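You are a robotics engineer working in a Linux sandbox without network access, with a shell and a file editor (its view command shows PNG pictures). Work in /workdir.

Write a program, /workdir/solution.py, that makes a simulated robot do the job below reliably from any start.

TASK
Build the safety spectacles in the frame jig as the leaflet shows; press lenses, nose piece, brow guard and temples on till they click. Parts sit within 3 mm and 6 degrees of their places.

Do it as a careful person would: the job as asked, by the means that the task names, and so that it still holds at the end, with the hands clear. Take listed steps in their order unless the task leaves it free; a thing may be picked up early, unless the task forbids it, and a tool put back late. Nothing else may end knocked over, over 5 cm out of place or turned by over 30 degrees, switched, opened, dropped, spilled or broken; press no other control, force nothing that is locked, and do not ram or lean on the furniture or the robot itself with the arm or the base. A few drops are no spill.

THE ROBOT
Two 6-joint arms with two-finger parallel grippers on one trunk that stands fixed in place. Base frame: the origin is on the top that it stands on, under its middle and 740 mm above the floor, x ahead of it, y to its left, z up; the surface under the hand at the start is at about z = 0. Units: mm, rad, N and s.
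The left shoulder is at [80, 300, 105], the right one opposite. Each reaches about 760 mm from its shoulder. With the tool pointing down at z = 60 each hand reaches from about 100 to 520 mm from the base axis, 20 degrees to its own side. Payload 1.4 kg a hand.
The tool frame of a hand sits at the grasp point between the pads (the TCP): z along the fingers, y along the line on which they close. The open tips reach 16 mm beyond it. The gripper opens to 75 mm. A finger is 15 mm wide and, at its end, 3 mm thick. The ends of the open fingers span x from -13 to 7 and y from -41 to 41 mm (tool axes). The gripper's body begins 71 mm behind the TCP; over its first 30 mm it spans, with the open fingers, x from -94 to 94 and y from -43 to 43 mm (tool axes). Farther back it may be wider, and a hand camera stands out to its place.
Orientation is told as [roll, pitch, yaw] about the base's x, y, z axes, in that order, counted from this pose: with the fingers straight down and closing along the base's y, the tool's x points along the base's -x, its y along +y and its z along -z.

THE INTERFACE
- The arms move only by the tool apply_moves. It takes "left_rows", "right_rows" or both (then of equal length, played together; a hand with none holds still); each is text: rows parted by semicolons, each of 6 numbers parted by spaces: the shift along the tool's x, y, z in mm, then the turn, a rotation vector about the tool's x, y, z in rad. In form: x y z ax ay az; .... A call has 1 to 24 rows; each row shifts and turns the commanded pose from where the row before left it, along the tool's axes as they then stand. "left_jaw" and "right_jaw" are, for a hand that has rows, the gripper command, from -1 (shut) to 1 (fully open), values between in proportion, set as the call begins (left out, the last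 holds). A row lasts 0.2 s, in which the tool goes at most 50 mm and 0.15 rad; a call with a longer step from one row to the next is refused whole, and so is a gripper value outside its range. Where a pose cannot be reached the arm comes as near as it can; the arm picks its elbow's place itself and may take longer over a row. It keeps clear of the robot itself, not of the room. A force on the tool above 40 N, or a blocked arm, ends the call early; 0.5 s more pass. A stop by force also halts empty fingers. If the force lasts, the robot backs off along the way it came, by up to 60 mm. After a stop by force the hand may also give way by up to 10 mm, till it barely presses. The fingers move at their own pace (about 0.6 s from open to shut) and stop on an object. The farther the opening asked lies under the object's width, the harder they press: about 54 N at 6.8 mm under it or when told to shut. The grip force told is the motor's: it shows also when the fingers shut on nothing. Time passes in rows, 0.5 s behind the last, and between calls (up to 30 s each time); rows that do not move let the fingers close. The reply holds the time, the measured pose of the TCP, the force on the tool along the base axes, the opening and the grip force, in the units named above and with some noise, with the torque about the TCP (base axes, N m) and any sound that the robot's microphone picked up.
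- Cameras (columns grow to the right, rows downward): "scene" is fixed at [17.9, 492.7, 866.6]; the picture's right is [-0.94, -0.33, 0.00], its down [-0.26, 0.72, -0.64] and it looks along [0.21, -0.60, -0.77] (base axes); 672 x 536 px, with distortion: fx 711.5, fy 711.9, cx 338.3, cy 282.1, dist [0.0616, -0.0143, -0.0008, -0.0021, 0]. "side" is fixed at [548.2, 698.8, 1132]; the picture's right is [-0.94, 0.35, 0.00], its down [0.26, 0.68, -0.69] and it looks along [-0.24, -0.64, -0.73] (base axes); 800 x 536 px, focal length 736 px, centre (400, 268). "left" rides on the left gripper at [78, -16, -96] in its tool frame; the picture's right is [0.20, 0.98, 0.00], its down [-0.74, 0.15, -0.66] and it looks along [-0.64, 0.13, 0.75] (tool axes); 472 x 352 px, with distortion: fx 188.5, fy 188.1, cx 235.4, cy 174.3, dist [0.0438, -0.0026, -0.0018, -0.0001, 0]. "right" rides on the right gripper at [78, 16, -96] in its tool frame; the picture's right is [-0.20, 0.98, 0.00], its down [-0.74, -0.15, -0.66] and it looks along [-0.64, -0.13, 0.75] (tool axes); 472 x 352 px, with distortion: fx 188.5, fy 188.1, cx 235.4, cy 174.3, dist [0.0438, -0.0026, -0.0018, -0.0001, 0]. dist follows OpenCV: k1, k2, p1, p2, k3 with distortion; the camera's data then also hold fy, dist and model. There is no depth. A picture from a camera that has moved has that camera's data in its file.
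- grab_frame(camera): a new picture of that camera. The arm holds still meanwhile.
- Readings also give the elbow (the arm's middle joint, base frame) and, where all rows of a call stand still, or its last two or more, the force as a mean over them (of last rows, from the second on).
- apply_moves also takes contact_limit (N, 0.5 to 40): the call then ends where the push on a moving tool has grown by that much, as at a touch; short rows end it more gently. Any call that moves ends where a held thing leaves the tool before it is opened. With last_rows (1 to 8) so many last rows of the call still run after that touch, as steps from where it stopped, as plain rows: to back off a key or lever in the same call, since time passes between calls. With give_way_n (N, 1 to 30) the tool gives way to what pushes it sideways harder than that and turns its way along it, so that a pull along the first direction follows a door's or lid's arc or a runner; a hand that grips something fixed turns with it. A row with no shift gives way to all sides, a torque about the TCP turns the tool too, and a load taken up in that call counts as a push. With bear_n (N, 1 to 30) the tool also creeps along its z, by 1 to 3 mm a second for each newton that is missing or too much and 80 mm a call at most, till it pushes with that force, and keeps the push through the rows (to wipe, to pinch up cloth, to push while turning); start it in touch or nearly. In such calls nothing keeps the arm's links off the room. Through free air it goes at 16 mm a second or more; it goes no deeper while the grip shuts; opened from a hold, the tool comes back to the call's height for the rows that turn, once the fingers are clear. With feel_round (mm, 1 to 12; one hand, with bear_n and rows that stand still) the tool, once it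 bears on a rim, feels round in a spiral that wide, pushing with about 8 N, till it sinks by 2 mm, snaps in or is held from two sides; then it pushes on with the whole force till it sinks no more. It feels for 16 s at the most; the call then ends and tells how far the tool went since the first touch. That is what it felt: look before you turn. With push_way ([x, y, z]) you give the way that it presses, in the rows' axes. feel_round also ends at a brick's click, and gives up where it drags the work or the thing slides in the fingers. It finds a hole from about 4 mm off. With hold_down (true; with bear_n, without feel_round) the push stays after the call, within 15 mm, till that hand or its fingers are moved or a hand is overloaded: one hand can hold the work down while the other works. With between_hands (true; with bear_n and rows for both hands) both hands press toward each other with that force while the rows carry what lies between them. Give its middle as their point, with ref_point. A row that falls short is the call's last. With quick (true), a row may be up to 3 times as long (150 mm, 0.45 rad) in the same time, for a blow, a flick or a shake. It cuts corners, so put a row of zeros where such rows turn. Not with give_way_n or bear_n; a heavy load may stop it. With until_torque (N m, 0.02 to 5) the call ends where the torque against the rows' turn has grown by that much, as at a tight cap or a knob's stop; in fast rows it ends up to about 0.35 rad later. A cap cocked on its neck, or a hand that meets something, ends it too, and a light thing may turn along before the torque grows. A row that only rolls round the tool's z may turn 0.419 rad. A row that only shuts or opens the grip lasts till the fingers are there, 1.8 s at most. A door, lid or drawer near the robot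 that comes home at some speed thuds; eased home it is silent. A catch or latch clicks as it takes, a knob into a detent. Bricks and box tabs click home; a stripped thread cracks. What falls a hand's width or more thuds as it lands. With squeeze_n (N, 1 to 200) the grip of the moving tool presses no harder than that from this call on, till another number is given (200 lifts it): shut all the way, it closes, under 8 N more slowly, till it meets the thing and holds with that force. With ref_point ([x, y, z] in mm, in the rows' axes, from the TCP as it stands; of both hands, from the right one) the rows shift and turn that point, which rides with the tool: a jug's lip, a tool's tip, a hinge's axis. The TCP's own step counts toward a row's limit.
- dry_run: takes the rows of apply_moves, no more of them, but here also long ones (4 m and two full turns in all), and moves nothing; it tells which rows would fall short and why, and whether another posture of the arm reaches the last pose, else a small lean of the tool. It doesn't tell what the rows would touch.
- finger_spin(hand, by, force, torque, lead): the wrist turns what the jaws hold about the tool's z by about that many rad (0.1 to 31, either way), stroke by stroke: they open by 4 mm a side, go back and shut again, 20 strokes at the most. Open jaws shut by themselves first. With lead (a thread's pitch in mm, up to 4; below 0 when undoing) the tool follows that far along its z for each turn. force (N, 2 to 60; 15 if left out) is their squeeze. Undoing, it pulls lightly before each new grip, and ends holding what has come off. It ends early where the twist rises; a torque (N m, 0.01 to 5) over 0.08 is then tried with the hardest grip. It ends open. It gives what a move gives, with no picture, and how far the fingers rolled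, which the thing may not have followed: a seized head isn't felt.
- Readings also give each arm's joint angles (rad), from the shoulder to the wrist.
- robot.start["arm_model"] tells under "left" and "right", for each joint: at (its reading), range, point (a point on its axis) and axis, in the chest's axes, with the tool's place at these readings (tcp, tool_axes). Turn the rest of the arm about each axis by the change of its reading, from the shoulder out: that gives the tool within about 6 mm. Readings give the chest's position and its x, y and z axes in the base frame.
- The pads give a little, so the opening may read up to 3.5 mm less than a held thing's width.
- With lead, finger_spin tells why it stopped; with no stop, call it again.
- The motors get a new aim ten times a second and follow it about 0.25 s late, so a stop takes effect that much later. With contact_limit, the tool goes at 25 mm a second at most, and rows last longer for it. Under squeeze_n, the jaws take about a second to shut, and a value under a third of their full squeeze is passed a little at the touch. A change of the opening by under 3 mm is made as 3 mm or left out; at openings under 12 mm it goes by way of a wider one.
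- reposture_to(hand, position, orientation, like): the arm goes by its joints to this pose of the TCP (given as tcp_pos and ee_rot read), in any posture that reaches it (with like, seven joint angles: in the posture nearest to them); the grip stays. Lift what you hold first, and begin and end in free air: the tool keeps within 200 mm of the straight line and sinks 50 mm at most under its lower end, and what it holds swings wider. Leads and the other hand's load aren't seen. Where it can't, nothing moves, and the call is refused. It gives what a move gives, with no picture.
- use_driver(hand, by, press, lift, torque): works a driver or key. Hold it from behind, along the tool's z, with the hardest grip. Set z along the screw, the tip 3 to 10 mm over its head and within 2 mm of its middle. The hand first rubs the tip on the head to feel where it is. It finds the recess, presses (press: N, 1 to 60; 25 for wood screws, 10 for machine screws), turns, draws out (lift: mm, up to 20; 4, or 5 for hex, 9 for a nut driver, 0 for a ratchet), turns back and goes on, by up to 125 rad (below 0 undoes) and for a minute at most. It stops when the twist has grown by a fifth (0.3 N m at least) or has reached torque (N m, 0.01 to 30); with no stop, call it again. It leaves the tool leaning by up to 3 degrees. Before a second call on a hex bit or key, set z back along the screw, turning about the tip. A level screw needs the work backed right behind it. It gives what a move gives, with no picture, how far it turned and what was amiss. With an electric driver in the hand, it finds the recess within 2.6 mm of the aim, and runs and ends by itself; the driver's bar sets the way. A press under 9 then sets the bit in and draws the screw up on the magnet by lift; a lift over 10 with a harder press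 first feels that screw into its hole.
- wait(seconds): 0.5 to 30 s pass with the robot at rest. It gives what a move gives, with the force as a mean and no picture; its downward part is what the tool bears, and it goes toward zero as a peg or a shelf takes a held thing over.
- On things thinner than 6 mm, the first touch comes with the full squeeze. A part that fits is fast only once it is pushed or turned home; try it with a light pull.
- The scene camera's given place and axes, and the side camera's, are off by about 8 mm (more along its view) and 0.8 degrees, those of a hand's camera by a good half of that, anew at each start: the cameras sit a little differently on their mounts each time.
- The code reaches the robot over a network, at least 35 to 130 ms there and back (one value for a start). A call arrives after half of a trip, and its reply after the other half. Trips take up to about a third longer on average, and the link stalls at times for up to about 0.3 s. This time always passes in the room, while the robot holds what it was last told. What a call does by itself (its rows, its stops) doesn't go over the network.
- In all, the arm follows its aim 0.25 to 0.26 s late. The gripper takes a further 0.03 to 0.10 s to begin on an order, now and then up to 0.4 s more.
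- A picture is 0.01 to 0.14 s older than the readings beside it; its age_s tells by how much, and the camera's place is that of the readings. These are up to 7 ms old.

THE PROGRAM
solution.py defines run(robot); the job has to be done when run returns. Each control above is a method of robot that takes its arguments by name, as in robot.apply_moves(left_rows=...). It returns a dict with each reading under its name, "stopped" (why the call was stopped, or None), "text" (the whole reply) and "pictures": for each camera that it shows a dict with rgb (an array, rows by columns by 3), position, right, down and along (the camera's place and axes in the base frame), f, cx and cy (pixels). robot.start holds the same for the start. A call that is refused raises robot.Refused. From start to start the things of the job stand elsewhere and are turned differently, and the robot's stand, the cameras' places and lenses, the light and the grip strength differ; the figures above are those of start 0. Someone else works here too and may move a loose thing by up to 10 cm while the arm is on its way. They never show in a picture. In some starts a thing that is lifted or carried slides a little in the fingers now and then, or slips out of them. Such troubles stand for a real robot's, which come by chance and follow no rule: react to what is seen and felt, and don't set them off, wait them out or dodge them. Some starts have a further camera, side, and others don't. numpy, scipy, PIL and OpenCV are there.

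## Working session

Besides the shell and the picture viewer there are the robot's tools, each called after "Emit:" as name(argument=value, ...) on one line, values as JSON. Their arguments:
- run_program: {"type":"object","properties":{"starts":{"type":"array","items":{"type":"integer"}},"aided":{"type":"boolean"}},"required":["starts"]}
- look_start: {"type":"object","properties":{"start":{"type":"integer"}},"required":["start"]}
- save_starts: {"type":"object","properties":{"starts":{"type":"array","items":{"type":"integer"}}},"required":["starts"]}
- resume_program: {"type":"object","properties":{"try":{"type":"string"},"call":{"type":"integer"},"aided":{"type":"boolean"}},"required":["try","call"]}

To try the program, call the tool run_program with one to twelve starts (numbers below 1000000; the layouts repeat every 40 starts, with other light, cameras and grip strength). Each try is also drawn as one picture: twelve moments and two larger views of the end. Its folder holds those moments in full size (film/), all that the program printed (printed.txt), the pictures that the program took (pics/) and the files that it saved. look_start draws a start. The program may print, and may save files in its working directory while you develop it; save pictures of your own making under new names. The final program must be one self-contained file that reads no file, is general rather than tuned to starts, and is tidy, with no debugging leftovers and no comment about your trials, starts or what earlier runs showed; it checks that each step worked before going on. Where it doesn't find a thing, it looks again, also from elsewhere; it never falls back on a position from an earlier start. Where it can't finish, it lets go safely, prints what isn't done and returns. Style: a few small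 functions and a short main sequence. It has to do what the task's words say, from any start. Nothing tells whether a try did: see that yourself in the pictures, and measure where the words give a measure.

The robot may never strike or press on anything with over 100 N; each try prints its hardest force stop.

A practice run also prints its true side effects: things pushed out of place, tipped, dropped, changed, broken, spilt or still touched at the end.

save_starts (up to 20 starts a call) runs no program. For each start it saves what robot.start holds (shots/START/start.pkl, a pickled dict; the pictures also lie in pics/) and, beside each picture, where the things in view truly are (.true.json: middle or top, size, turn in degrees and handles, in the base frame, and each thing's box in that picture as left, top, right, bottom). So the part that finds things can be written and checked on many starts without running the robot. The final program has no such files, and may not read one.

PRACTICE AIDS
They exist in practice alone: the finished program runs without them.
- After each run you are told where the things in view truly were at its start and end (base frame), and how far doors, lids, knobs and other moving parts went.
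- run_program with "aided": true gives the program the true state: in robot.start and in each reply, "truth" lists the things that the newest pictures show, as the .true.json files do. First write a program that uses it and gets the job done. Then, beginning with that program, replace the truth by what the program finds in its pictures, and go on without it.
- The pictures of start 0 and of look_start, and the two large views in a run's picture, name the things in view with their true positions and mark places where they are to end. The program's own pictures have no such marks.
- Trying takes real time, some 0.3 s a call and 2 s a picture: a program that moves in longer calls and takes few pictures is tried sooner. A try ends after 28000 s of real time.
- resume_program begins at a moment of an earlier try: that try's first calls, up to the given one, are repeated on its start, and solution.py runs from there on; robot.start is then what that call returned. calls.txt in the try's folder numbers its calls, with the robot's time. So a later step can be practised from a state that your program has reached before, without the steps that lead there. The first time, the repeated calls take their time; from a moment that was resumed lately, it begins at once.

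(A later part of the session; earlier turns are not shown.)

```bash
cd /workdir && wc -l src/*.py
```

```text
    77 src/a_geo.py
   150 src/b_shapes.py
   260 src/c_vision.py
   298 src/d_arm.py
   254 src/e_bench.py
   407 src/f_look.py
   594 src/g_job.py
  2040 total
```

```bash
cd /workdir && cat src/a_geo.py src/b_shapes.py
```

```text
"""Builds the safety spectacles in the frame jig. Lengths are in mm, poses are 4 x 4 matrices."""
from collections import namedtuple
from contextlib import suppress
from functools import partial
from itertools import product

import cv2
import numpy as np
from numpy.linalg import inv, norm
from scipy.optimize import least_squares
from scipy.spatial import cKDTree
from scipy.spatial.transform import Rotation


class Trouble(Exception):
    """A step did not work."""


class NoWay(Trouble):
    """A move could not be planned."""


# ---------------------------------------------------------------- poses

def pose(axes=np.eye(3), at=(0, 0, 0)):
    result = np.eye(4)
    result[:3, :3], result[:3, 3] = axes, at
    return result


def shift(x=0, y=0, z=0):
    return pose(at=(x, y, z))


def turn(x=0, y=0, z=0):
    """A turn by degrees about x, then y, then z."""
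    return pose(Rotation.from_euler("xyz", (x, y, z), degrees=True).as_matrix())


def carry(frame, points):
    """Points given in a frame, or in each of several frames, in the base frame."""
    origin = frame[:, None, :3, 3] if frame.ndim > 2 else frame[:3, 3]
    return np.asarray(points) @ np.swapaxes(frame[..., :3, :3], -1, -2) + origin


def twist(frame, step):
    """The pose shifted by step[:3] and turned about its own origin by the rotation vector step[3:6]."""
    return pose(cv2.Rodrigues(np.array(step[3:6], float))[0] @ frame[:3, :3], frame[:3, 3] + step[:3])


def gap(goal, start):
    """The twist that takes start to goal."""
    spin = Rotation.from_matrix(goal[..., :3, :3] @ np.swapaxes(start[..., :3, :3], -1, -2))
    return np.concatenate([goal[..., :3, 3] - start[..., :3, 3], spin.as_rotvec()], -1)


def apart(one, other):
    """Distance and angle in degrees between two poses."""
    step = gap(one, other)
    return norm(step[:3]), np.degrees(norm(step[3:]))


def flat(place):
    """The pose on the table under a place."""
    return shift(*place[:2, 3]) @ turn(z=np.degrees(np.arctan2(place[1, 0], place[0, 0])))


def doubt(mm, degrees):
    """The twist by which a pose may be off."""
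    return np.r_[np.broadcast_to(mm, 3), np.radians(np.broadcast_to(degrees, 3))]


def ramp(value, low, high):
    return np.clip((value - low) / (high - low), 0, 1)


DOWN, UP = turn(y=180), np.array([0, 0, 1])


# ---------------------------------------------------------------- paints

def tints(colours):
    """Red and blue against green, and the green itself."""
    logs = np.log(colours + 8)
    return logs[..., 0] - logs[..., 1], logs[..., 2] - logs[..., 1], colours[..., 1]


# tone falls from 1 to 0 across a thing's edge; patch tells where a colour is plainly the thing's
Paint = namedtuple("Paint", "tone patch")
NAVY = Paint(lambda red, blue, green: 0.4 * ramp(blue - red, -0.05, 0.3) + 0.6 * ramp(green, 190, 60),
             lambda red, blue, green: (blue > 0.14) & (green < 90))
BLACK = Paint(lambda red, blue, green: ramp(green, 170, 50) * (1 - 0.6 * ramp(blue, 0.15, 0.4)),
              lambda red, blue, green: (abs(blue) < 0.14) & (abs(red) < 0.12) & (green < 88))
GREY = Paint(lambda red, blue, green: ramp(green, 125, 60), BLACK.patch)
WHITE = Paint(lambda red, blue, green: ramp(green, 50, 130), None)
YELLOW = Paint(lambda red, blue, green: ramp(-blue, 0.15, 0.7) * ramp(red, 0.5, 0.35),
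               lambda red, blue, green: (blue < -0.35) & (red < 0.3) & (red > 0))
ORANGE = Paint(lambda red, blue, green: ramp(red, 0.1, 0.5), lambda red, blue, green: red > 0.33)
SKY = Paint(lambda red, blue, green: ramp(blue, 0.01, 0.2), lambda red, blue, green: (blue > 0.11) & (green > 72))
GLOSSY_NAVY = Paint(lambda red, blue, green: 0.5 * ramp(blue, 0.02, 0.3) + 0.5 * ramp(green, 190, 60),
                    lambda red, blue, green: (blue > 0.085) & (red > -0.06) & (green < 135))
NAVY_AND_ORANGE = Paint(lambda *tint: np.maximum(GLOSSY_NAVY.tone(*tint), ORANGE.tone(*tint)),
                        lambda *tint: NAVY.patch(*tint) | GLOSSY_NAVY.patch(*tint) | ORANGE.patch(*tint))

# ---------------------------------------------------------------- shapes
# Parts are drawn as they sit in the frame: x along the brow, y toward the brow, z up.

def oblong(x0, x1, y0, y1):
    return np.array([[x0, y0], [x1, y0], [x1, y1], [x0, y1]], float)


def strip(start, end, width):
    start, end = np.array(start), np.array(end)
    side = (end - start)[::-1] * [1, -1] / norm(end - start) * width / 2
    return np.array([start - side, start + side, end + side, end - side])


def rounded(corners, radii, steps=4):
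    corners, outline = np.array(corners, float), []
    for k, radius in enumerate(np.broadcast_to(radii, len(corners))):
        back, on = (leg / norm(leg) for leg in corners[[k - 1, (k + 1) % len(corners)]] - corners[k])
        half = np.arccos(back @ on) / 2
        middle = (back + on) / norm(back + on) / np.sin(half)
        for t in np.linspace(0, 1, steps + 1 if radius else 1):
            ray = (back * (1 - t) + on * t) / np.tan(half) - middle
            outline.append(corners[k] + radius * (middle + ray / norm(ray)))
    return np.array(outline)


def prism(outline, low, high, holes=(), axes=(0, 1, 2)):
    """A solid as pairs of matching loops: its outline first, then its holes."""
    return [[np.c_[loop, np.full(len(loop), level)][:, axes] for level in (low, high)] for loop in (outline, *holes)]


def mirrored(solids, axis=0):
    return [[[loop * (1 - 2 * np.eye(3)[axis]) for loop in pair] for pair in solid] for solid in solids]


class Shape:
    """Solids, points along their edges, their paint, and the shapes that show in a picture from above and below."""

    def __init__(self, solids, paint=None, spacing=1.5, marks=(), faces=None):
        self.solids, self.paint, self.faces = solids, paint, faces or [[self, *marks]] * 2
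        pairs = [pair for solid in solids for pair in solid]
        starts = np.vstack([np.vstack([a, b, a]) for a, b in pairs])
        edges = np.vstack([np.vstack([np.roll(a, -1, 0), np.roll(b, -1, 0), b]) for a, b in pairs]) - starts
        lengths = norm(edges, axis=1)
        counts = np.maximum(1, np.round(lengths / spacing)).astype(int)
        along = np.concatenate([(np.arange(n) + 0.5) / n for n in counts])
        self.points = np.repeat(starts, counts, 0) + np.repeat(edges, counts, 0) * along[:, None]
        self.directions = np.repeat(edges / lengths[:, None], counts, 0)
        self.low, self.high = starts.min(0), starts.max(0)
        self.middle, self.size = (self.low + self.high) / 2, norm(self.high - self.low)

    def shown(self, place, view):
        return self.faces[int((inv(place) @ view.camera)[2, 3] < 0)]


FRAME_TOP = 26.85


def frame_solids():
    half = rounded([(0, -0.8), (9.1, -0.8), (15.9, -25), (59.7, -25), (62.4, 6.2), (73.7, 6.2), (73.7, 25), (0, 25)],
                   [0, 0, 13, 13, 0, 0, 0, 0])[1:-1]
    outline = np.vstack([half, half[::-1] * [-1, 1]])
    corners = np.array([(11.5, 13.2), (20.4, -18.9), (54.2, -18.9), (56.9, 13.2)])
    opening = rounded(corners, 6.9)
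    seat = rounded((corners - corners.mean(0)) * 1.13 + corners.mean(0), 8.9)
    side = [prism(oblong(64.5, 73.7, 6.2, 25), 26.8, 30), prism(oblong(66, 72, 9, 21), 35.2, 37.5),
            prism(rounded(oblong(28.3, 31.7, 19.3, 22.7), 1.6, 1), 26.8, 32)]
    return [prism(outline, 22, 24.2, [opening, opening * [-1, 1]]),
            prism(outline, 24.2, FRAME_TOP, [seat, seat * [-1, 1]])] + side + mirrored(side)


def lens_shape(side):
    outline = rounded([(-26, 18), (-16.2, -17.8), (21, -17.8), (24, 18)], 8.8) * [side, 1]
    label = Shape([prism(oblong(7.1, 17.1, 3.1, 13.1) * [side, 1], 6.1, 6.11)], WHITE, 0.8)
    top, bottom = (Shape([prism(outline, level, level + 0.01)], BLACK) for level in (5.8, 0.2))
    return Shape([prism(outline, 0, 6)], BLACK, faces=[[top, label], [bottom]])


def nose_solids():
    leg = [prism(strip((4.54, -4.3), (9.95, -20.3), 3), 0, 12)]
    return [prism(rounded(oblong(-6, 6, -6.2, 6), 0.8, 2), 0, 12)] + leg + mirrored(leg)


def guard_solids():
    lengths = (np.linspace(start, start + 26, 4) for start in (-52, -26, 0, 26))
    return [prism(np.vstack([np.c_[x, 12.3 + 6.7 * (x / 52) ** 2], [(x[-1], 0), (x[0], 0)]]), -4, 4, axes=(0, 2, 1))
            for x in lengths]


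def shield_shape(side):
    plate = rounded([(6.9, 0), (6.9, 42), (-8.9, 42), (-34.2, 13.8), (-34.2, 0)], [0, 3, 3, 3, 0], 2)
    collar = prism(oblong(-3.3, 4.2, -5.85, 5.85) * [side, 1], 0, 5.6)
    return Shape([prism(plate, 4.2 * side, 5.8 * side, axes=(2, 0, 1)), collar], SKY, 1, marks=[Shape([collar], SKY, 0.4)])


def temple_solids():
    sideways = (2, 0, 1)
    return [prism(oblong(-3.1, 3.1, -5.7, 5.7), 0, 14),
            prism(np.array([(-5.6, 14), (5.6, 14), (3.1, 76), (-3.1, 76)]), -2.1, 2.1, axes=sideways),
            prism(oblong(-3.6, 3.6, 76, 94), -2.8, 2.8, axes=sideways),
            prism(strip((-1.4, 93), (-16.9, 118), 7.7), -2.8, 2.8, axes=sideways)]


def finger_solids(opening):
    """Both fingers in the tool frame: at each z their far and near x, inner y, and near and far outer y."""
    levels = [(16, -4.2, 6.8, 0, 2.45, 1.3), (0, -17.9, 7, 0, 5.2, 4.2),
              (-12, -28.4, 7.3, 0.7, 7.2, 6), (-58, -72, 7.8, 3.6, 26, 19.5)]
    loops = [np.array([(far, inner, z), (near, inner, z), (near, outer, z), (far, rear, z)]) + (0, opening / 2, 0)
             for z, far, near, inner, outer, rear in levels]
    finger = [[[a, b]] for a, b in zip(loops, loops[1:])]
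    return finger + mirrored(finger, 1)


def palm_solids(opening):
    return [prism(oblong(-92, 9, -26 - opening / 2, 26 + opening / 2), -74, -58),
            prism(oblong(-42, 42, -43, 43), -105, -70)]


FRAME = Shape(frame_solids(), NAVY)
RIGHT_LENS, LEFT_LENS = lens_shape(1), lens_shape(-1)
NOSE = Shape(nose_solids(), YELLOW, 1)
GUARD = Shape(guard_solids(), ORANGE)
RIGHT_SHIELD, LEFT_SHIELD = shield_shape(1), shield_shape(-1)
TEMPLE = Shape(temple_solids(), NAVY_AND_ORANGE, 1, marks=[Shape(temple_solids()[2:], ORANGE, 1)])
```

```bash
cd /workdir && cat src/c_vision.py
```

```text
# ---------------------------------------------------------------- vision

FINE = 4  # masks are drawn this many times finer than the picture
BLUR = 0.4  # pixels by which an outline may seem to swell


def camera_pose(picture):
    axes = Rotation.from_matrix(np.c_[picture["right"], picture["down"], picture["along"]])
    return pose(axes.as_matrix(), picture["position"])


def peek(mask, spots):
    columns, rows = np.round(spots).astype(int).T
    return mask[np.clip(rows, 0, mask.shape[0] - 1), np.clip(columns, 0, mask.shape[1] - 1)] > 0


def across(steps):
    return steps[:, ::-1] * [1, -1] / np.maximum(norm(steps, axis=1), 1e-9)[:, None]


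class View:
    """A picture and the pose of its camera."""

    def __init__(self, picture, camera):
        self.camera = camera
        self.rgb = picture["rgb"].astype(np.float32)
        bright = self.rgb[self.rgb.min(-1) >= np.percentile(self.rgb.min(-1), 75)]
        self.rgb *= 195 / np.median(bright, 0)
        self.size = np.array(self.rgb.shape[1::-1])
        self.focal = np.array([picture["f"], picture.get("fy", picture["f"])])
        self.centre = np.array([picture["cx"], picture["cy"]])
        self.lens = np.array(picture.get("dist", np.zeros(5)), float)

    def pixels(self, local):
        k1, k2, p1, p2, k3 = self.lens
        x, y = (local[:, :2] / np.maximum(local[:, 2:], 1)).T
        r = np.minimum(x * x + y * y, 6)
        gain = 1 + r * (k1 + r * (k2 + r * k3))
        return self.centre + self.focal * np.c_[x * gain + 2 * p1 * x * y + p2 * (r + 2 * x * x),
                                                y * gain + 2 * p2 * x * y + p1 * (r + 2 * y * y)]

    def project(self, points):
        return self.pixels(carry(inv(self.camera), points))

    def rays(self, pixels):
        camera = np.array([[self.focal[0], 0, self.centre[0]], [0, self.focal[1], self.centre[1]], [0, 0, 1]])
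        flat = cv2.undistortPoints(np.array(pixels, float).reshape(-1, 1, 2), camera, self.lens)[:, 0]
        return np.c_[flat, np.ones(len(flat))] @ self.camera[:3, :3].T

    def ground(self, pixels, level):
        """The points at a level that pixels show."""
        rays = self.rays(pixels)
        return self.camera[:3, 3] + rays * (level - self.camera[2, 3]) / np.minimum(rays[:, 2:], -1e-3)

    def spots(self, local):
        """Where points in the camera's frame lie in a mask, which has no distortion."""
        return np.clip((local[:, :2] / np.maximum(local[:, 2:], 1) * self.focal + self.centre) * FINE, -3e4, 3e4)

    def mask(self, things):
        """The silhouette of things, each given as solids and a pose."""
        mask = np.zeros(self.size[::-1] * FINE, np.uint8)
        for solids, place in things:
            local = inv(self.camera) @ place
            for solid in solids:
                if carry(local, np.vstack(solid[0]))[:, 2].min() < 5:
                    continue
                pairs = [[np.round(8 * self.spots(carry(local, loop))).astype(np.int32) for loop in pair]
                         for pair in solid]
                for loops in zip(*pairs):
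                    cv2.fillPoly(mask, loops, 1, shift=3)
                for a, b in pairs:
                    for wall in np.stack([a, np.roll(a, -1, 0), np.roll(b, -1, 0), b], 1):
                        cv2.fillConvexPoly(mask, wall, 1, shift=3)
        return mask

    def outline(self, shape, place, hidden):
        """The shape's points that lie on its visible outline, their pixels and their outward normals."""
        local = inv(self.camera) @ place
        points, ahead = carry(local, shape.points), carry(local, shape.points + 0.1 * shape.directions)
        mask, spots, pixels = self.mask([(shape.solids, place)]), self.spots(points), self.pixels(points)
        steps = self.spots(ahead) - spots
        outward = np.where(peek(mask, spots + 1.7 * across(steps)), -1, 1)[:, None]
        normals = across(steps) * outward
        keep = (points[:, 2] > 10) & (pixels > 4).all(1) & (pixels < self.size - 5).all(1)
        keep &= norm(steps, axis=1) * points[:, 2] > 0.03 * FINE * self.focal[0]
        for reach in (-FINE, -1.7, 1.7, 2 * FINE):
            keep &= peek(mask, spots + reach * normals) == (reach < 0)
        for reach in (-2, 0, 2.5):
            keep &= ~peek(hidden, spots + reach * FINE * normals)
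        return shape.points[keep], pixels[keep], (across(self.pixels(ahead) - pixels) * outward)[keep]

    def straightened(self):
        """The picture as masks are laid out."""
        flat = (np.mgrid[:self.size[0], :self.size[1]].T.reshape(-1, 2) - self.centre) / self.focal
        return self.colours(self.pixels(np.c_[flat, np.ones(len(flat))]).reshape(*self.size[::-1], 2))

    def colours(self, pixels):
        pixels = pixels.astype(np.float32)
        return cv2.remap(self.rgb, pixels[..., 0], pixels[..., 1], cv2.INTER_LINEAR, borderMode=cv2.BORDER_REPLICATE)

    def edges(self, tone, pixels, normals, reach):
        """Along each normal, the pixel where the thing's colour ends, and how clear that edge is."""
        if not len(pixels):
            return pixels, np.zeros(0)
        offsets = np.arange(-2 * reach - 5, 2 * reach + 6) / 2
        lines = pixels[:, None] + offsets[:, None] * normals[:, None]
        colours = sum(self.colours(lines + side * across(normals)[:, None]) for side in (-0.7, 0, 0.7)) / 3
        likeness, slope = tone(*tints(colours)), norm(colours[:, 2:] - colours[:, :-2], axis=2)
        slope = (slope[:, :-2] + 2 * slope[:, 1:-1] + slope[:, 2:]) / 4
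        before, here, after, offsets = slope[:, 2:-4], slope[:, 3:-3], slope[:, 4:-2], offsets[5:-5]
        clear = np.clip(likeness[:, 2:-8] - likeness[:, 8:-2], 0, 1) * np.minimum(here / 15, 1)
        clear *= (here >= before) & (here >= after)
        best = np.arange(len(pixels)), np.argmax(clear * np.sqrt(here) * np.exp(-0.7 * (offsets / reach) ** 2), 1)
        bend = np.minimum(before[best] - 2 * here[best] + after[best], -1e-6)
        offset = offsets[best[1]] + np.clip((before[best] - after[best]) / bend, -1, 1) / 4
        return pixels + offset[:, None] * normals, clear[best]


# hidden masks what covers the shape in the view; where gives the shape's pose for the values of a fit
Sight = namedtuple("Sight", "shape view hidden where")


def sights_of(shape, view, hidden, where):
    return [Sight(each, view, hidden, where) for each in shape.shown(where(np.zeros(12)), view)]


class Fit:
    """The values, zero within their doubts, that lay the outlines of shapes on the edges in views.

    felt gives a further miss for the values. place is the first shape's pose; for each sight, counts holds how many
    points of the outline were found, and qualities their share.
    """

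    def __init__(self, sights, doubts, reaches=(6, 4, 2, 2), start=(), felt=lambda values: 0):
        self.sights, self.felt = sights, felt
        self.doubts = np.r_[doubts, [BLUR] * len(sights)]
        self.values = np.r_[start, np.zeros(len(self.doubts) - len(start))]
        for reach in reaches:
            self.matches = []
            for shape, view, hidden, where in sights:
                points, pixels, normals = view.outline(shape, where(self.values), hidden)
                self.matches.append((points, normals, *view.edges(shape.paint.tone, pixels, normals, reach)))
            for scale in (reach / 2, reach / 3, reach / 4):
                self.improve(scale)
        found = [(np.abs(misses) < 0.8) & (match[-1] > 0.08) for misses, match in zip(self.misses(), self.matches)]
        self.counts = np.array([each.sum() for each in found])
        self.qualities = self.counts / [max(len(each), 12) for each in found]
        self.share = self.counts.sum() / max(sum(map(len, found)), 12)
        self.place, self.quality, self.score = sights[0].where(self.values), self.qualities[0], self.counts @ self.qualities

    def misses(self, step=0):
        values = self.values + step
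        return [((sight.view.project(carry(sight.where(values), points)) - edges) * normals).sum(1) + swell
                for sight, (points, normals, edges, _), swell in zip(self.sights, self.matches, values[-len(self.sights):])]

    def improve(self, scale):
        steps = np.vstack([0 * self.doubts, np.diag(self.doubts) / 1000])
        misses, *moved = (np.concatenate([*self.misses(step), [self.felt(self.values + step)]]) for step in steps)
        slopes, clear = (moved - misses) * 1000, np.concatenate([match[-1] for match in self.matches])
        weights = np.minimum(3 * clear, 1) * (clear > 0.08) / (1 + (misses[:-1] / scale) ** 2) ** 2 / max(scale, 1) ** 2
        weighted = slopes * np.r_[weights, 1]
        pull = weighted @ misses + self.values / self.doubts
        self.values = self.values - self.doubts * np.linalg.solve(weighted @ slopes.T + np.eye(len(pull)), pull)


def around(mm):
    return np.vstack([np.zeros(3), mm * np.eye(3), -mm * np.eye(3)])


def best_fit(sights, doubts, starts, **options):
    """The best of the fits that begin at several values."""
    rough = max((Fit(sights, doubts, (10, 6, 3), start, **options) for start in starts), key=lambda fit: fit.score)
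    return Fit(sights, doubts, (3, 2, 2), rough.values, **options)


def fit_near(shape, view, hidden, guess, doubts, mm):
    """The best fit of a shape from starts so many mm around a guess."""
    return best_fit(sights_of(shape, view, hidden, partial(twist, guess)), doubts, around(mm))


# A patch of paint: pixels on its rim, their span, the ray through its middle, and each pixel's distance from the paint.
Patch = namedtuple("Patch", "view hidden rim span ray distance")


def patches(view, hidden, shape, allowed):
    """The patches over allowed ground that have a shape's paint and about its size."""
    covered = cv2.dilate(hidden[::FINE, ::FINE], np.ones((3, 3)))
    painted = shape.paint.patch(*tints(cv2.GaussianBlur(view.straightened(), (0, 0), 0.7))) & (covered == 0)
    painted = cv2.morphologyEx(painted.astype(np.uint8), cv2.MORPH_OPEN, np.ones((2, 2)))
    painted = cv2.morphologyEx(painted, cv2.MORPH_CLOSE, np.ones((4, 4)))
    rims = [rim for rim in cv2.findContours(painted, cv2.RETR_EXTERNAL, cv2.CHAIN_APPROX_NONE)[0] if len(rim) > 16]
    distance = cv2.distanceTransform(cv2.drawContours(1 - covered, rims, -1, 0, -1), cv2.DIST_L2, 3)
    for rim in (rim[:, 0] for rim in rims):
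        ray = view.camera[:3, :3] @ np.r_[((rim.min(0) + rim.max(0)) / 2 - view.centre) / view.focal, 1]
        depth, span = (view.camera[2, 3] - 15) / max(-ray[2], 0.01), norm(np.ptp(rim, axis=0))
        free = rim[~peek(cv2.dilate(covered, np.ones((3, 3))), rim)]
        if (ray[2] < -0.2 and len(free) > max(10, 0.55 * len(rim)) and 0.3 < span * depth / view.focal[0] / shape.size < 2.6
                and allowed(view.camera[:3, 3] + ray * depth)):
            yield Patch(view, hidden, free[::len(free) // 50 + 1], span, ray / norm(ray), distance)


def cloud_spots(view, points, places):
    clouds = carry(inv(view.camera) @ places, points)
    return view.spots(clouds.reshape(-1, 3)).reshape(len(places), -1, 2) / FINE


def centred(points, places, patches):
    """The places, shifted so that the points lie amid the patches. With a single patch they keep their level."""
    places, eye, ray = places.copy(), patches[0].view.camera[:3, 3], patches[0].ray
    middles = carry(places, points).mean(1)
    places[:, :3, 3] += eye + ray * (middles[:, 2:] - eye[2]) / ray[2] - middles
    sideways = [np.eye(3) - np.outer(patch.ray, patch.ray) for patch in patches]
    for _ in range(3):
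        pull = 0
        for (view, _, _, _, ray, _), side in zip(patches, sideways):
            spots, local = cloud_spots(view, points, places), carry(inv(view.camera) @ places, points).mean(1)
            off = view.spots(ray[None] @ view.camera[:3, :3] * 100) / FINE - (spots.min(1) + spots.max(1)) / 2
            pull += off * local[:, 2:] / view.focal @ view.camera[:3, :2].T @ side
        places[:, :3, 3] += pull @ inv(sum(sideways) + np.diag([0, 0, 0.02]))
    return places


def misfits(points, places, patches):
    """How badly the points match the patches at each place, as a share of their span."""
    costs = 0
    for view, _, rim, span, _, distance in patches:
        spots = cloud_spots(view, points, places)
        columns, rows = np.clip(spots, 0, view.size - 1).round().astype(int).T
        costs += (distance[rows, columns].mean(0) + [cKDTree(each).query(rim)[0].mean() for each in spots]) / span
    return costs / len(patches)


def lay(shape, rest, patches, dice=None):
    """The misfits and places, best first, of a shape turned in a rest to match patches. With dice it may lean."""
    points = shape.shown(rest, patches[0].view)[0].points
    points = points[::len(points) // 200 + 1]
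    yaws = np.linspace(0, 360, max(30, int(0.6 * shape.size)), endpoint=False)
    places = centred(points, np.array([turn(z=yaw) @ rest for yaw in yaws]), patches)
    costs = misfits(points, places, patches)
    costs += (costs > np.minimum(np.roll(costs, 1), np.roll(costs, -1))) * 0.03
    for spread in (1, 0.8, 0.6, 0.4, 0.25, 0.15) if dice else ():
        best = places[np.argsort(costs)[:8]] @ shift(*shape.middle)
        steps = dice.normal(0, spread * doubt(shape.size / 12, [22, 22, 10]), (30, 6)) * np.linspace(0, 1, 30)[:, None]
        places = np.array([twist(place, step) for place in best for step in steps]) @ shift(*-shape.middle)
        sunk = np.maximum(-2 - carry(places, points)[..., 2].min(1), 0)
        costs = misfits(points, places, patches) + sunk / shape.size / 2
    return [(costs[k], places[k]) for k in np.argsort(costs)]


def spot(view, hidden, shape, rests, allowed):
    """Fits of a shape, lying in one of its rests, to the patches of its paint."""
    fits = []
    for patch in patches(view, hidden, shape, allowed):
        matches = sorted((match for rest in rests for match in lay(shape, rest, [patch])), key=lambda match: match[0])
        for misfit, place in (match for match in matches[:5] if match[0] < 0.25):
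            fit = Fit(sights_of(shape, view, hidden, partial(twist, place)), doubt([9, 9, 4], [2, 2, 12]), (5, 3, 2, 2))
            fit.misfit, fit.patch = misfit, patch
            fits.append(fit)
    return sorted(fits, key=lambda fit: fit.misfit - (fit.quality + fit.share) / 8)
```

```bash
cd /workdir && cat src/d_arm.py
```

```text
# ---------------------------------------------------------------- arms

JOINTS = [0, 1, 3, 4, 5, 6]
SHOULDER, WRIST = np.eye(6)[1], np.array([0, 0, 0, 1, 1, 1])
GAIN = np.array([80, 80, 80, 10, 10, 10]) * 1e3  # N mm for each rad that a joint is off its aim
DRAG = np.array([5, 6, 14, 13, 12, 12]) * 1e-3  # rad by which friction keeps an unloaded joint behind its aim
WRIST_BALLS = np.array([(80, 0, -104, 30), (77, 0, -131, 38), (0, 0, -112, 46), (0, 0, -145, 38),
                        (0, 42, -85, 22), (0, -42, -85, 22)], float)
LINK_RADIUS = 38
TIPS = shift(1.4, 0, 16)
FLEX = 0.6  # mm by which the arm gives, unseen by its joints, in a light touch


def lowest_tip(tool):
    """Where the shut fingertips meet a level face."""
    return TIPS @ shift(x=-5.5 * np.clip(tool[2, 0] / 0.1, -1, 1))


def hand_balls(opening):
    """Centres and radii of balls that cover the wrist, the fingers and the palm."""
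    loops = [a + (b - a) * t for solid in finger_solids(opening) for a, b in solid for t in (0, 1 / 3, 2 / 3, 0.99)]
    fingers = [np.linspace(loop[k], loop[k + 1], int(np.ptp(loop[:, 0]) ** 0.5) + 1) for loop in loops for k in (0, 2)]
    palm = [*product(np.linspace(-92, 40, 12), np.linspace(-1, 1, 7), [-71]), *product([-88], np.linspace(-1, 1, 9), [-62])]
    points = np.vstack(fingers + [(x, y * (26 + opening / 2 if x < 10 else 43), z) for x, y, z in palm])
    return np.vstack([WRIST_BALLS[:, :3], points]), np.r_[WRIST_BALLS[:, 3], 0.06 * (16 - points[:, 2])]


class Arm:
    """One arm. Its joint angles are the true ones as far as they are known: the readings plus bias."""

    def __init__(self, robot, side):
        self.robot, self.side, self.reply = robot, side, robot.start
        model, chest = robot.start["arm_model"][side], np.array(robot.start["chest position"])
        self.zero, self.limits, self.pivots, axes = (np.array(model[key], float)[JOINTS]
                                                     for key in ("at", "range", "point", "axis"))
        self.pivots, self.axes = self.pivots + chest, axes / norm(axes, axis=1)[:, None]
        self.home = pose(Rotation.from_matrix(np.array(model["tool_axes"]).T).as_matrix(), model["tcp"] + chest)
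        self.bias, self.base = np.zeros(6), np.eye(4)
        self.lags = {way: np.zeros(6) for way in (-1, 0, 1)}  # how far joints rest off their aim, by the way they came
        self.eye = inv(self.reading()) @ camera_pose(robot.start["pictures"][side])  # the camera's pose on the tool
        self.aim, self.synced = self.reading(), False  # the pose last sent, and whether the robot still aims at it
        self.other = None
        self.seen = []  # joint readings, and the frame's pose before the camera at them
        self.load = self.grip = self.held = None  # the part in the fingers, the grip meant, and its pose in the tool
        self.clicks = 0  # how often the present part was heard to snap in, less how often it popped out

    def move_base(self, move):
        """Takes on an error of the base's pose."""
        self.pivots, self.axes = carry(move, self.pivots), self.axes @ move[:3, :3].T
        self.home, self.aim, self.base = move @ self.home, move @ self.aim, move @ self.base

    def chain(self, angles):
        """Tool poses, joint pivots and joint axes for rows of joint angles."""
        angles = np.atleast_2d(angles)
        links, pivots, axes = np.tile(np.eye(4), (len(angles), 1, 1)), [], []
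        for change, pivot, axis in zip((angles - self.zero).T, self.pivots, self.axes):
            pivots.append(links[:, :3, :3] @ pivot + links[:, :3, 3])
            axes.append(links[:, :3, :3] @ axis)
            step = np.tile(np.eye(4), (len(angles), 1, 1))
            step[:, :3, :3] = Rotation.from_rotvec(change[:, None] * axis).as_matrix()
            step[:, :3, 3] = pivot - step[:, :3, :3] @ pivot
            links = links @ step
        return links @ self.home, np.stack(pivots, 1), np.stack(axes, 1)

    def tool(self, angles=None):
        return self.chain(self.angles() if angles is None else angles)[0][0]

    def rates(self, angles, point):
        """How a point that rides with the tool shifts and turns with each joint."""
        _, pivots, axes = self.chain(angles)
        return np.c_[np.cross(axes[0], point - pivots[0]), axes[0]].T

    def solve(self, tools, seed=None):
        """Joint angles for tool poses, and how far they stay from their limits (negative: out of reach)."""
        tools = np.reshape(tools, (-1, 4, 4))
        angles = np.tile([0, 0.45, 1.4, 1.2, 1.57, 0] if seed is None else seed, (len(tools), 1))
        if seed is None:
            bearing = np.arctan2(*(tools[:, :2, 3] - 150 * tools[:, :2, 2] - self.pivots[0, :2]).T[::-1])
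            angles[:, 0] = bearing * self.axes[0, 2]
            angles[:, 5] = (bearing - np.arctan2(-tools[:, 0, 1], tools[:, 1, 1])) * self.axes[0, 2]
        for _ in range(30):
            now, pivots, axes = self.chain(angles)
            miss = gap(tools, now) * [1, 1, 1, 200, 200, 200]
            if np.abs(miss).max() < 1e-3:
                break
            rates = np.concatenate([np.cross(axes, now[:, None, :3, 3] - pivots), 200 * axes], 2)
            step = np.linalg.solve(rates @ rates.transpose(0, 2, 1) + np.eye(6), rates @ miss[..., None])[..., 0]
            angles += step / np.maximum(1, np.abs(step).max(1) / 0.4)[:, None]
        angles[:, 5] = (angles[:, 5] + np.pi) % (2 * np.pi) - np.pi
        room = np.minimum(angles - self.bias - self.limits[:, 0], self.limits[:, 1] - angles + self.bias).min(1)
        room = np.minimum(room, np.minimum(2.7 - angles[:, 2], 1.3 - np.abs(angles[:, 4] - np.pi / 2)))
        return angles, np.where(norm(miss, axis=1) < 0.5, room, -1)

    def reach(self, tool):
        (angles,), (spare,) = self.solve(tool)
        if spare < 0:
            raise NoWay(f"out of the {self.side} arm's reach")
        return angles

    def reading(self):
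        axes = Rotation.from_euler("xyz", self.reply[self.side + "_ee_rot"]).as_matrix()
        return self.base @ pose(axes, self.reply[self.side + "_tcp_pos"]) @ DOWN

    def angles(self):
        return self.solve(self.reading(), np.array(self.reply[self.side + "_joint angles"])[JOINTS])[0][0] + self.bias

    def opening(self):
        return self.reply[self.side + "_gripper_width"]

    def pinches(self):
        return self.reply[self.side + "_gripper_force"] > 3 and self.opening() > 0.4

    def body(self, angles, opening, loaded=True):
        """Centres and radii of balls that cover the links, the hand and its load."""
        tools, pivots, _ = self.chain(angles)
        points, radii = hand_balls(opening)
        load = carry(self.held, self.load.shape.points[::12]) if self.load and loaded else np.zeros((0, 3))
        links = np.stack([pivots[:, k] + (pivots[:, k + 1] - pivots[:, k]) * t for k, count in enumerate((1, 6, 6, 2))
                          for t in np.arange(count) / count], 1)
        return (np.hstack([links, carry(tools, np.vstack([points, load]))]),
                np.r_[np.full(15, LINK_RADIUS), radii, np.zeros(len(load))])

    def drag(self, angles):
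        """How far friction keeps each joint behind its aim. The shoulder's grows as the arm reaches out."""
        return DRAG + SHOULDER * 3.5e-5 * norm((self.chain(angles)[1][0, 4] - self.pivots[0])[:2])

    def play(self, angles, opening=None, **options):
        """Sends the aim through rows of joint angles."""
        if opening is not None:
            options[self.side + "_jaw"] = float(np.clip(opening / 37.5 - 1, -1, 1))
        if not self.synced:
            self.resync()
        rows = []
        for aim in self.chain(np.array(angles) - self.bias + self.lags[0])[0]:
            step = gap(inv(self.aim) @ aim, np.eye(4))
            count = int(max(norm(step[:3]) / 48, norm(step[3:]) / 0.145)) + 1
            back = Rotation.from_rotvec(np.outer(np.arange(count), -step[3:] / count))
            rows += [" ".join(f"{value:.5f}" for value in np.r_[moved, step[3:]] / count)
                     for moved in back.apply(step[:3])]
            self.aim = aim
        for first in range(0, len(rows), 24):
            problem = self.send(**{self.side + "_rows": "; ".join(rows[first:first + 24])}, **options)
            if problem:
                self.resync()
                raise Trouble(f"{self.side} arm: {problem}")

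    def send(self, **arguments):
        """Makes one call and tells what went wrong in it, if anything."""
        try:
            self.reply = self.other.reply = self.robot.apply_moves(**arguments)
        except self.robot.Refused as refusal:
            return str(refusal)
        stopped = self.listen(self.reply)["stopped"] or ""
        if self.load and ("left the tool" in stopped or self.opening() < 0.3 * self.grip.width):
            part, self.load = self.load, None
            part.place, part.lost_at = None, (self.tool() @ TIPS)[:3, 3] * [1, 1, 0]
            return f"the {part.name} has slipped out"
        return stopped or ("out of reach" if "out of reach" in self.reply["text"] else None)

    def listen(self, reply):
        heard = str(reply.get("heard"))
        self.clicks += heard.count("snap") - heard.count("pop")
        if reply.get("heard"): print("   heard", self.robot.n, heard)  #D
        return reply

    def resync(self):
        """Sets the robot's aim to the present pose, so that it is known. That shifts the other arm's aim too."""
        self.aim, self.synced, self.other.synced = self.reading(), True, False
        position, orientation, like = (self.reply[f"{self.side}_{key}"] for key in ("tcp_pos", "ee_rot", "joint angles"))
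        with suppress(self.robot.Refused):
            self.reply = self.listen(self.robot.reposture_to(hand=self.side, position=position,
                                                             orientation=orientation, like=like))

    def between(self, start, goal, pace):
        """Joint angles on the way from start to goal, so many mm apart."""
        probe = self.chain(np.linspace(start, goal, 9))[0]
        steps = gap(probe[1:], probe[:-1])
        length = 8 * max(norm(steps[:, :3], axis=1).max(), 250 * norm(steps[:, 3:], axis=1).max())
        return list(np.linspace(start, goal, int(length / pace) + 2)[1:])

    def ways_out(self, angles):
        """These joint angles, and others at which the tool is drawn back or lifted."""
        tool = self.tool(angles)
        steps = product((30, 60, 100), (UP, -tool[:3, 2], 0.6 * (UP - tool[:3, 2]), 0.7 * (tool[:3, 0] - tool[:3, 2])))
        ends, spare = self.solve([shift(*length * way) @ tool for length, way in steps], angles)
        return np.vstack([angles, angles, ends[spare > 0.03]])

    def glide(self, tool, pace=8):
        """Moves the tool on a straight line, aiming past the joints' friction."""
        start = self.angles()
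        here = self.tool(start)
        step = gap(tool, here)
        count = int(max(norm(step[:3]), 200 * norm(step[3:])) / pace) + 1
        way, spare = self.solve([twist(here, step * t) for t in np.linspace(0, 1, count + 1)[1:]], start)
        if spare.min() < -0.25:
            raise NoWay(f"out of the {self.side} arm's reach")
        way = np.clip(way, *(self.limits.T + self.bias + [[0.03], [-0.03]]))
        way += self.drag(way[-1]) * np.clip((way[-1] - start) / 0.004, -1, 1)
        self.play([*way, way[-1]])

    def rise(self, height, pace=8):
        self.glide(shift(z=height) @ self.tool(), pace)

    def jaws(self, opening, squeeze=200):
        """Opens or shuts the fingers and waits till they rest."""
        self.play([self.angles()] * 4, opening, squeeze_n=squeeze)
        for _ in range(5):
            before = self.opening()
            if abs(before - opening) < 1:
                break
            self.play([self.angles()] * 2)
            if abs(self.opening() - before) < 0.3:
                break

    def landing(self, angles, rider, level):
        """The joint angles after the shoulder alone has taken a pose that rides with the tool to a level."""
        for _ in range(3):
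            point = (self.tool(angles) @ rider)[:3, 3]
            angles = angles + SHOULDER * (level - point[2]) / self.rates(angles, point)[2, 1]
        return angles

    def nudge(self, goal, joints=1, clear=UP):
        """Sets some joints finely. They stick, so each takes a run-up, from the clear side, and its lag is learnt."""
        drag = self.drag(goal)
        ways = joints * np.where(clear @ self.rates(goal, (self.tool(goal) @ TIPS)[:3, 3])[:3] > 50, -1, 1)
        back = goal - ways * (1.7 * drag + 0.007)
        ahead = goal + ways * drag + sum(self.lags[way] * (ways == way) for way in (-1, 1))
        self.play([back, back, ahead, ahead])
        miss = np.clip(goal - self.angles(), -0.006, 0.006)
        for way, lags in self.lags.items():
            self.lags[way] = np.clip(lags + 0.2 * miss * ((ways == way) | (way == 0)), -0.008, 0.008)

    def hover(self, tool, rider, height):
        """The joint angles from which the shoulder alone, sinking the rider by that height, takes the tool to a pose."""
        return self.landing(self.reach(tool), rider, (tool @ rider)[2, 3] + height)

    def line_up(self, rider, goal, within, clear=UP):
        """Sets the wrist so that a landing takes the rider to within so many mm of the goal."""
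        rest = self.angles()
        for attempt in range(6):
            landing = self.landing(self.angles(), rider, goal[2, 3])
            place = self.tool(landing) @ rider
            rates = self.rates(landing, place[:3, 3])
            rates = (rates - np.outer(rates[:, 1], rates[2] / rates[2, 1]))[[0, 1, 5], 3:]
            change = np.r_[0, 0, 0, np.linalg.solve(rates, gap(goal, place)[[0, 1, 5]])]
            joints = WRIST * (np.abs(change) > within * (1 + attempt / 4) / np.array([1, 1, 1, 240, 190, 35]))
            if not attempt: miss = gap(goal, place)[[0, 1, 5]] * [1, 1, 57.3]  #D
            if not joints.any():
                break
            self.nudge(np.where(WRIST, self.angles() + joints * np.clip(change, -0.04, 0.04), rest), joints, clear)
        print("     line", self.robot.n, attempt, miss, gap(goal, place)[[0, 1, 5]] * [1, 1, 57.3], (self.lags[0] * 1e3).round(), (self.lags[1] * 1e3).round())  #D

    def level(self, rider):
        return (self.tool() @ rider)[2, 3]

    def land(self, rider, level):
        """Takes the rider to a level by the shoulder alone, while friction holds the other joints."""
        start = self.angles()
        goal = self.landing(start, rider, level)
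        drag = SHOULDER * self.drag(goal) * np.sign(goal - start)
        self.play([angles + drag for angles in self.between(start, goal, 2) + [goal]])

    def settle(self, rider, level):
        """Lands the rider at a level, and again from above if it has come to rest far from it. Tells how far it is."""
        for attempt in range(3):
            if attempt:
                self.land(rider, level + 8)
            self.land(rider, level)
            print("     settle", self.robot.n, round(self.level(rider) - level, 2))  #D
            if abs(self.level(rider) - level) < 2:
                break
        return self.level(rider) - level

    def feel(self, rider, high, low):
        """Lands the rider at ever lower levels. Tells whether something has held it up."""
        start = self.angles()
        step = -0.008 * self.rates(start, (self.tool() @ rider)[:3, 3])[2, 1]
        self.land(rider, high)
        for level in np.arange(high - step, low - 2 * step, -step):
            before = self.level(rider)
            self.play([self.landing(start, rider, level) + SHOULDER * self.drag(start)] * 2)
            print("      feel", self.robot.n, round(before, 2), round(level, 1), round(self.level(rider), 2), self.reply[self.side + "_wrist_force"])  #D
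            if self.level(rider) > max(level + 1.4 * step, before - 0.4 * step):
                return True
            if self.level(rider) < low:
                break
        return False

    def push(self, start, rider, force):
        """Bears straight down with about that force on a rider that is held up at these joint angles."""
        strain = SHOULDER * self.drag(start) - force * self.rates(start, (self.tool(start) @ rider)[:3, 3])[2] / GAIN
        self.play([start + strain * share for share in (0.8, 0.9, 1, 1)])

    def look(self):
        picture = self.listen(self.robot.grab_frame(camera=self.side))["pictures"][self.side]
        return View(picture, self.tool() @ self.eye)
```

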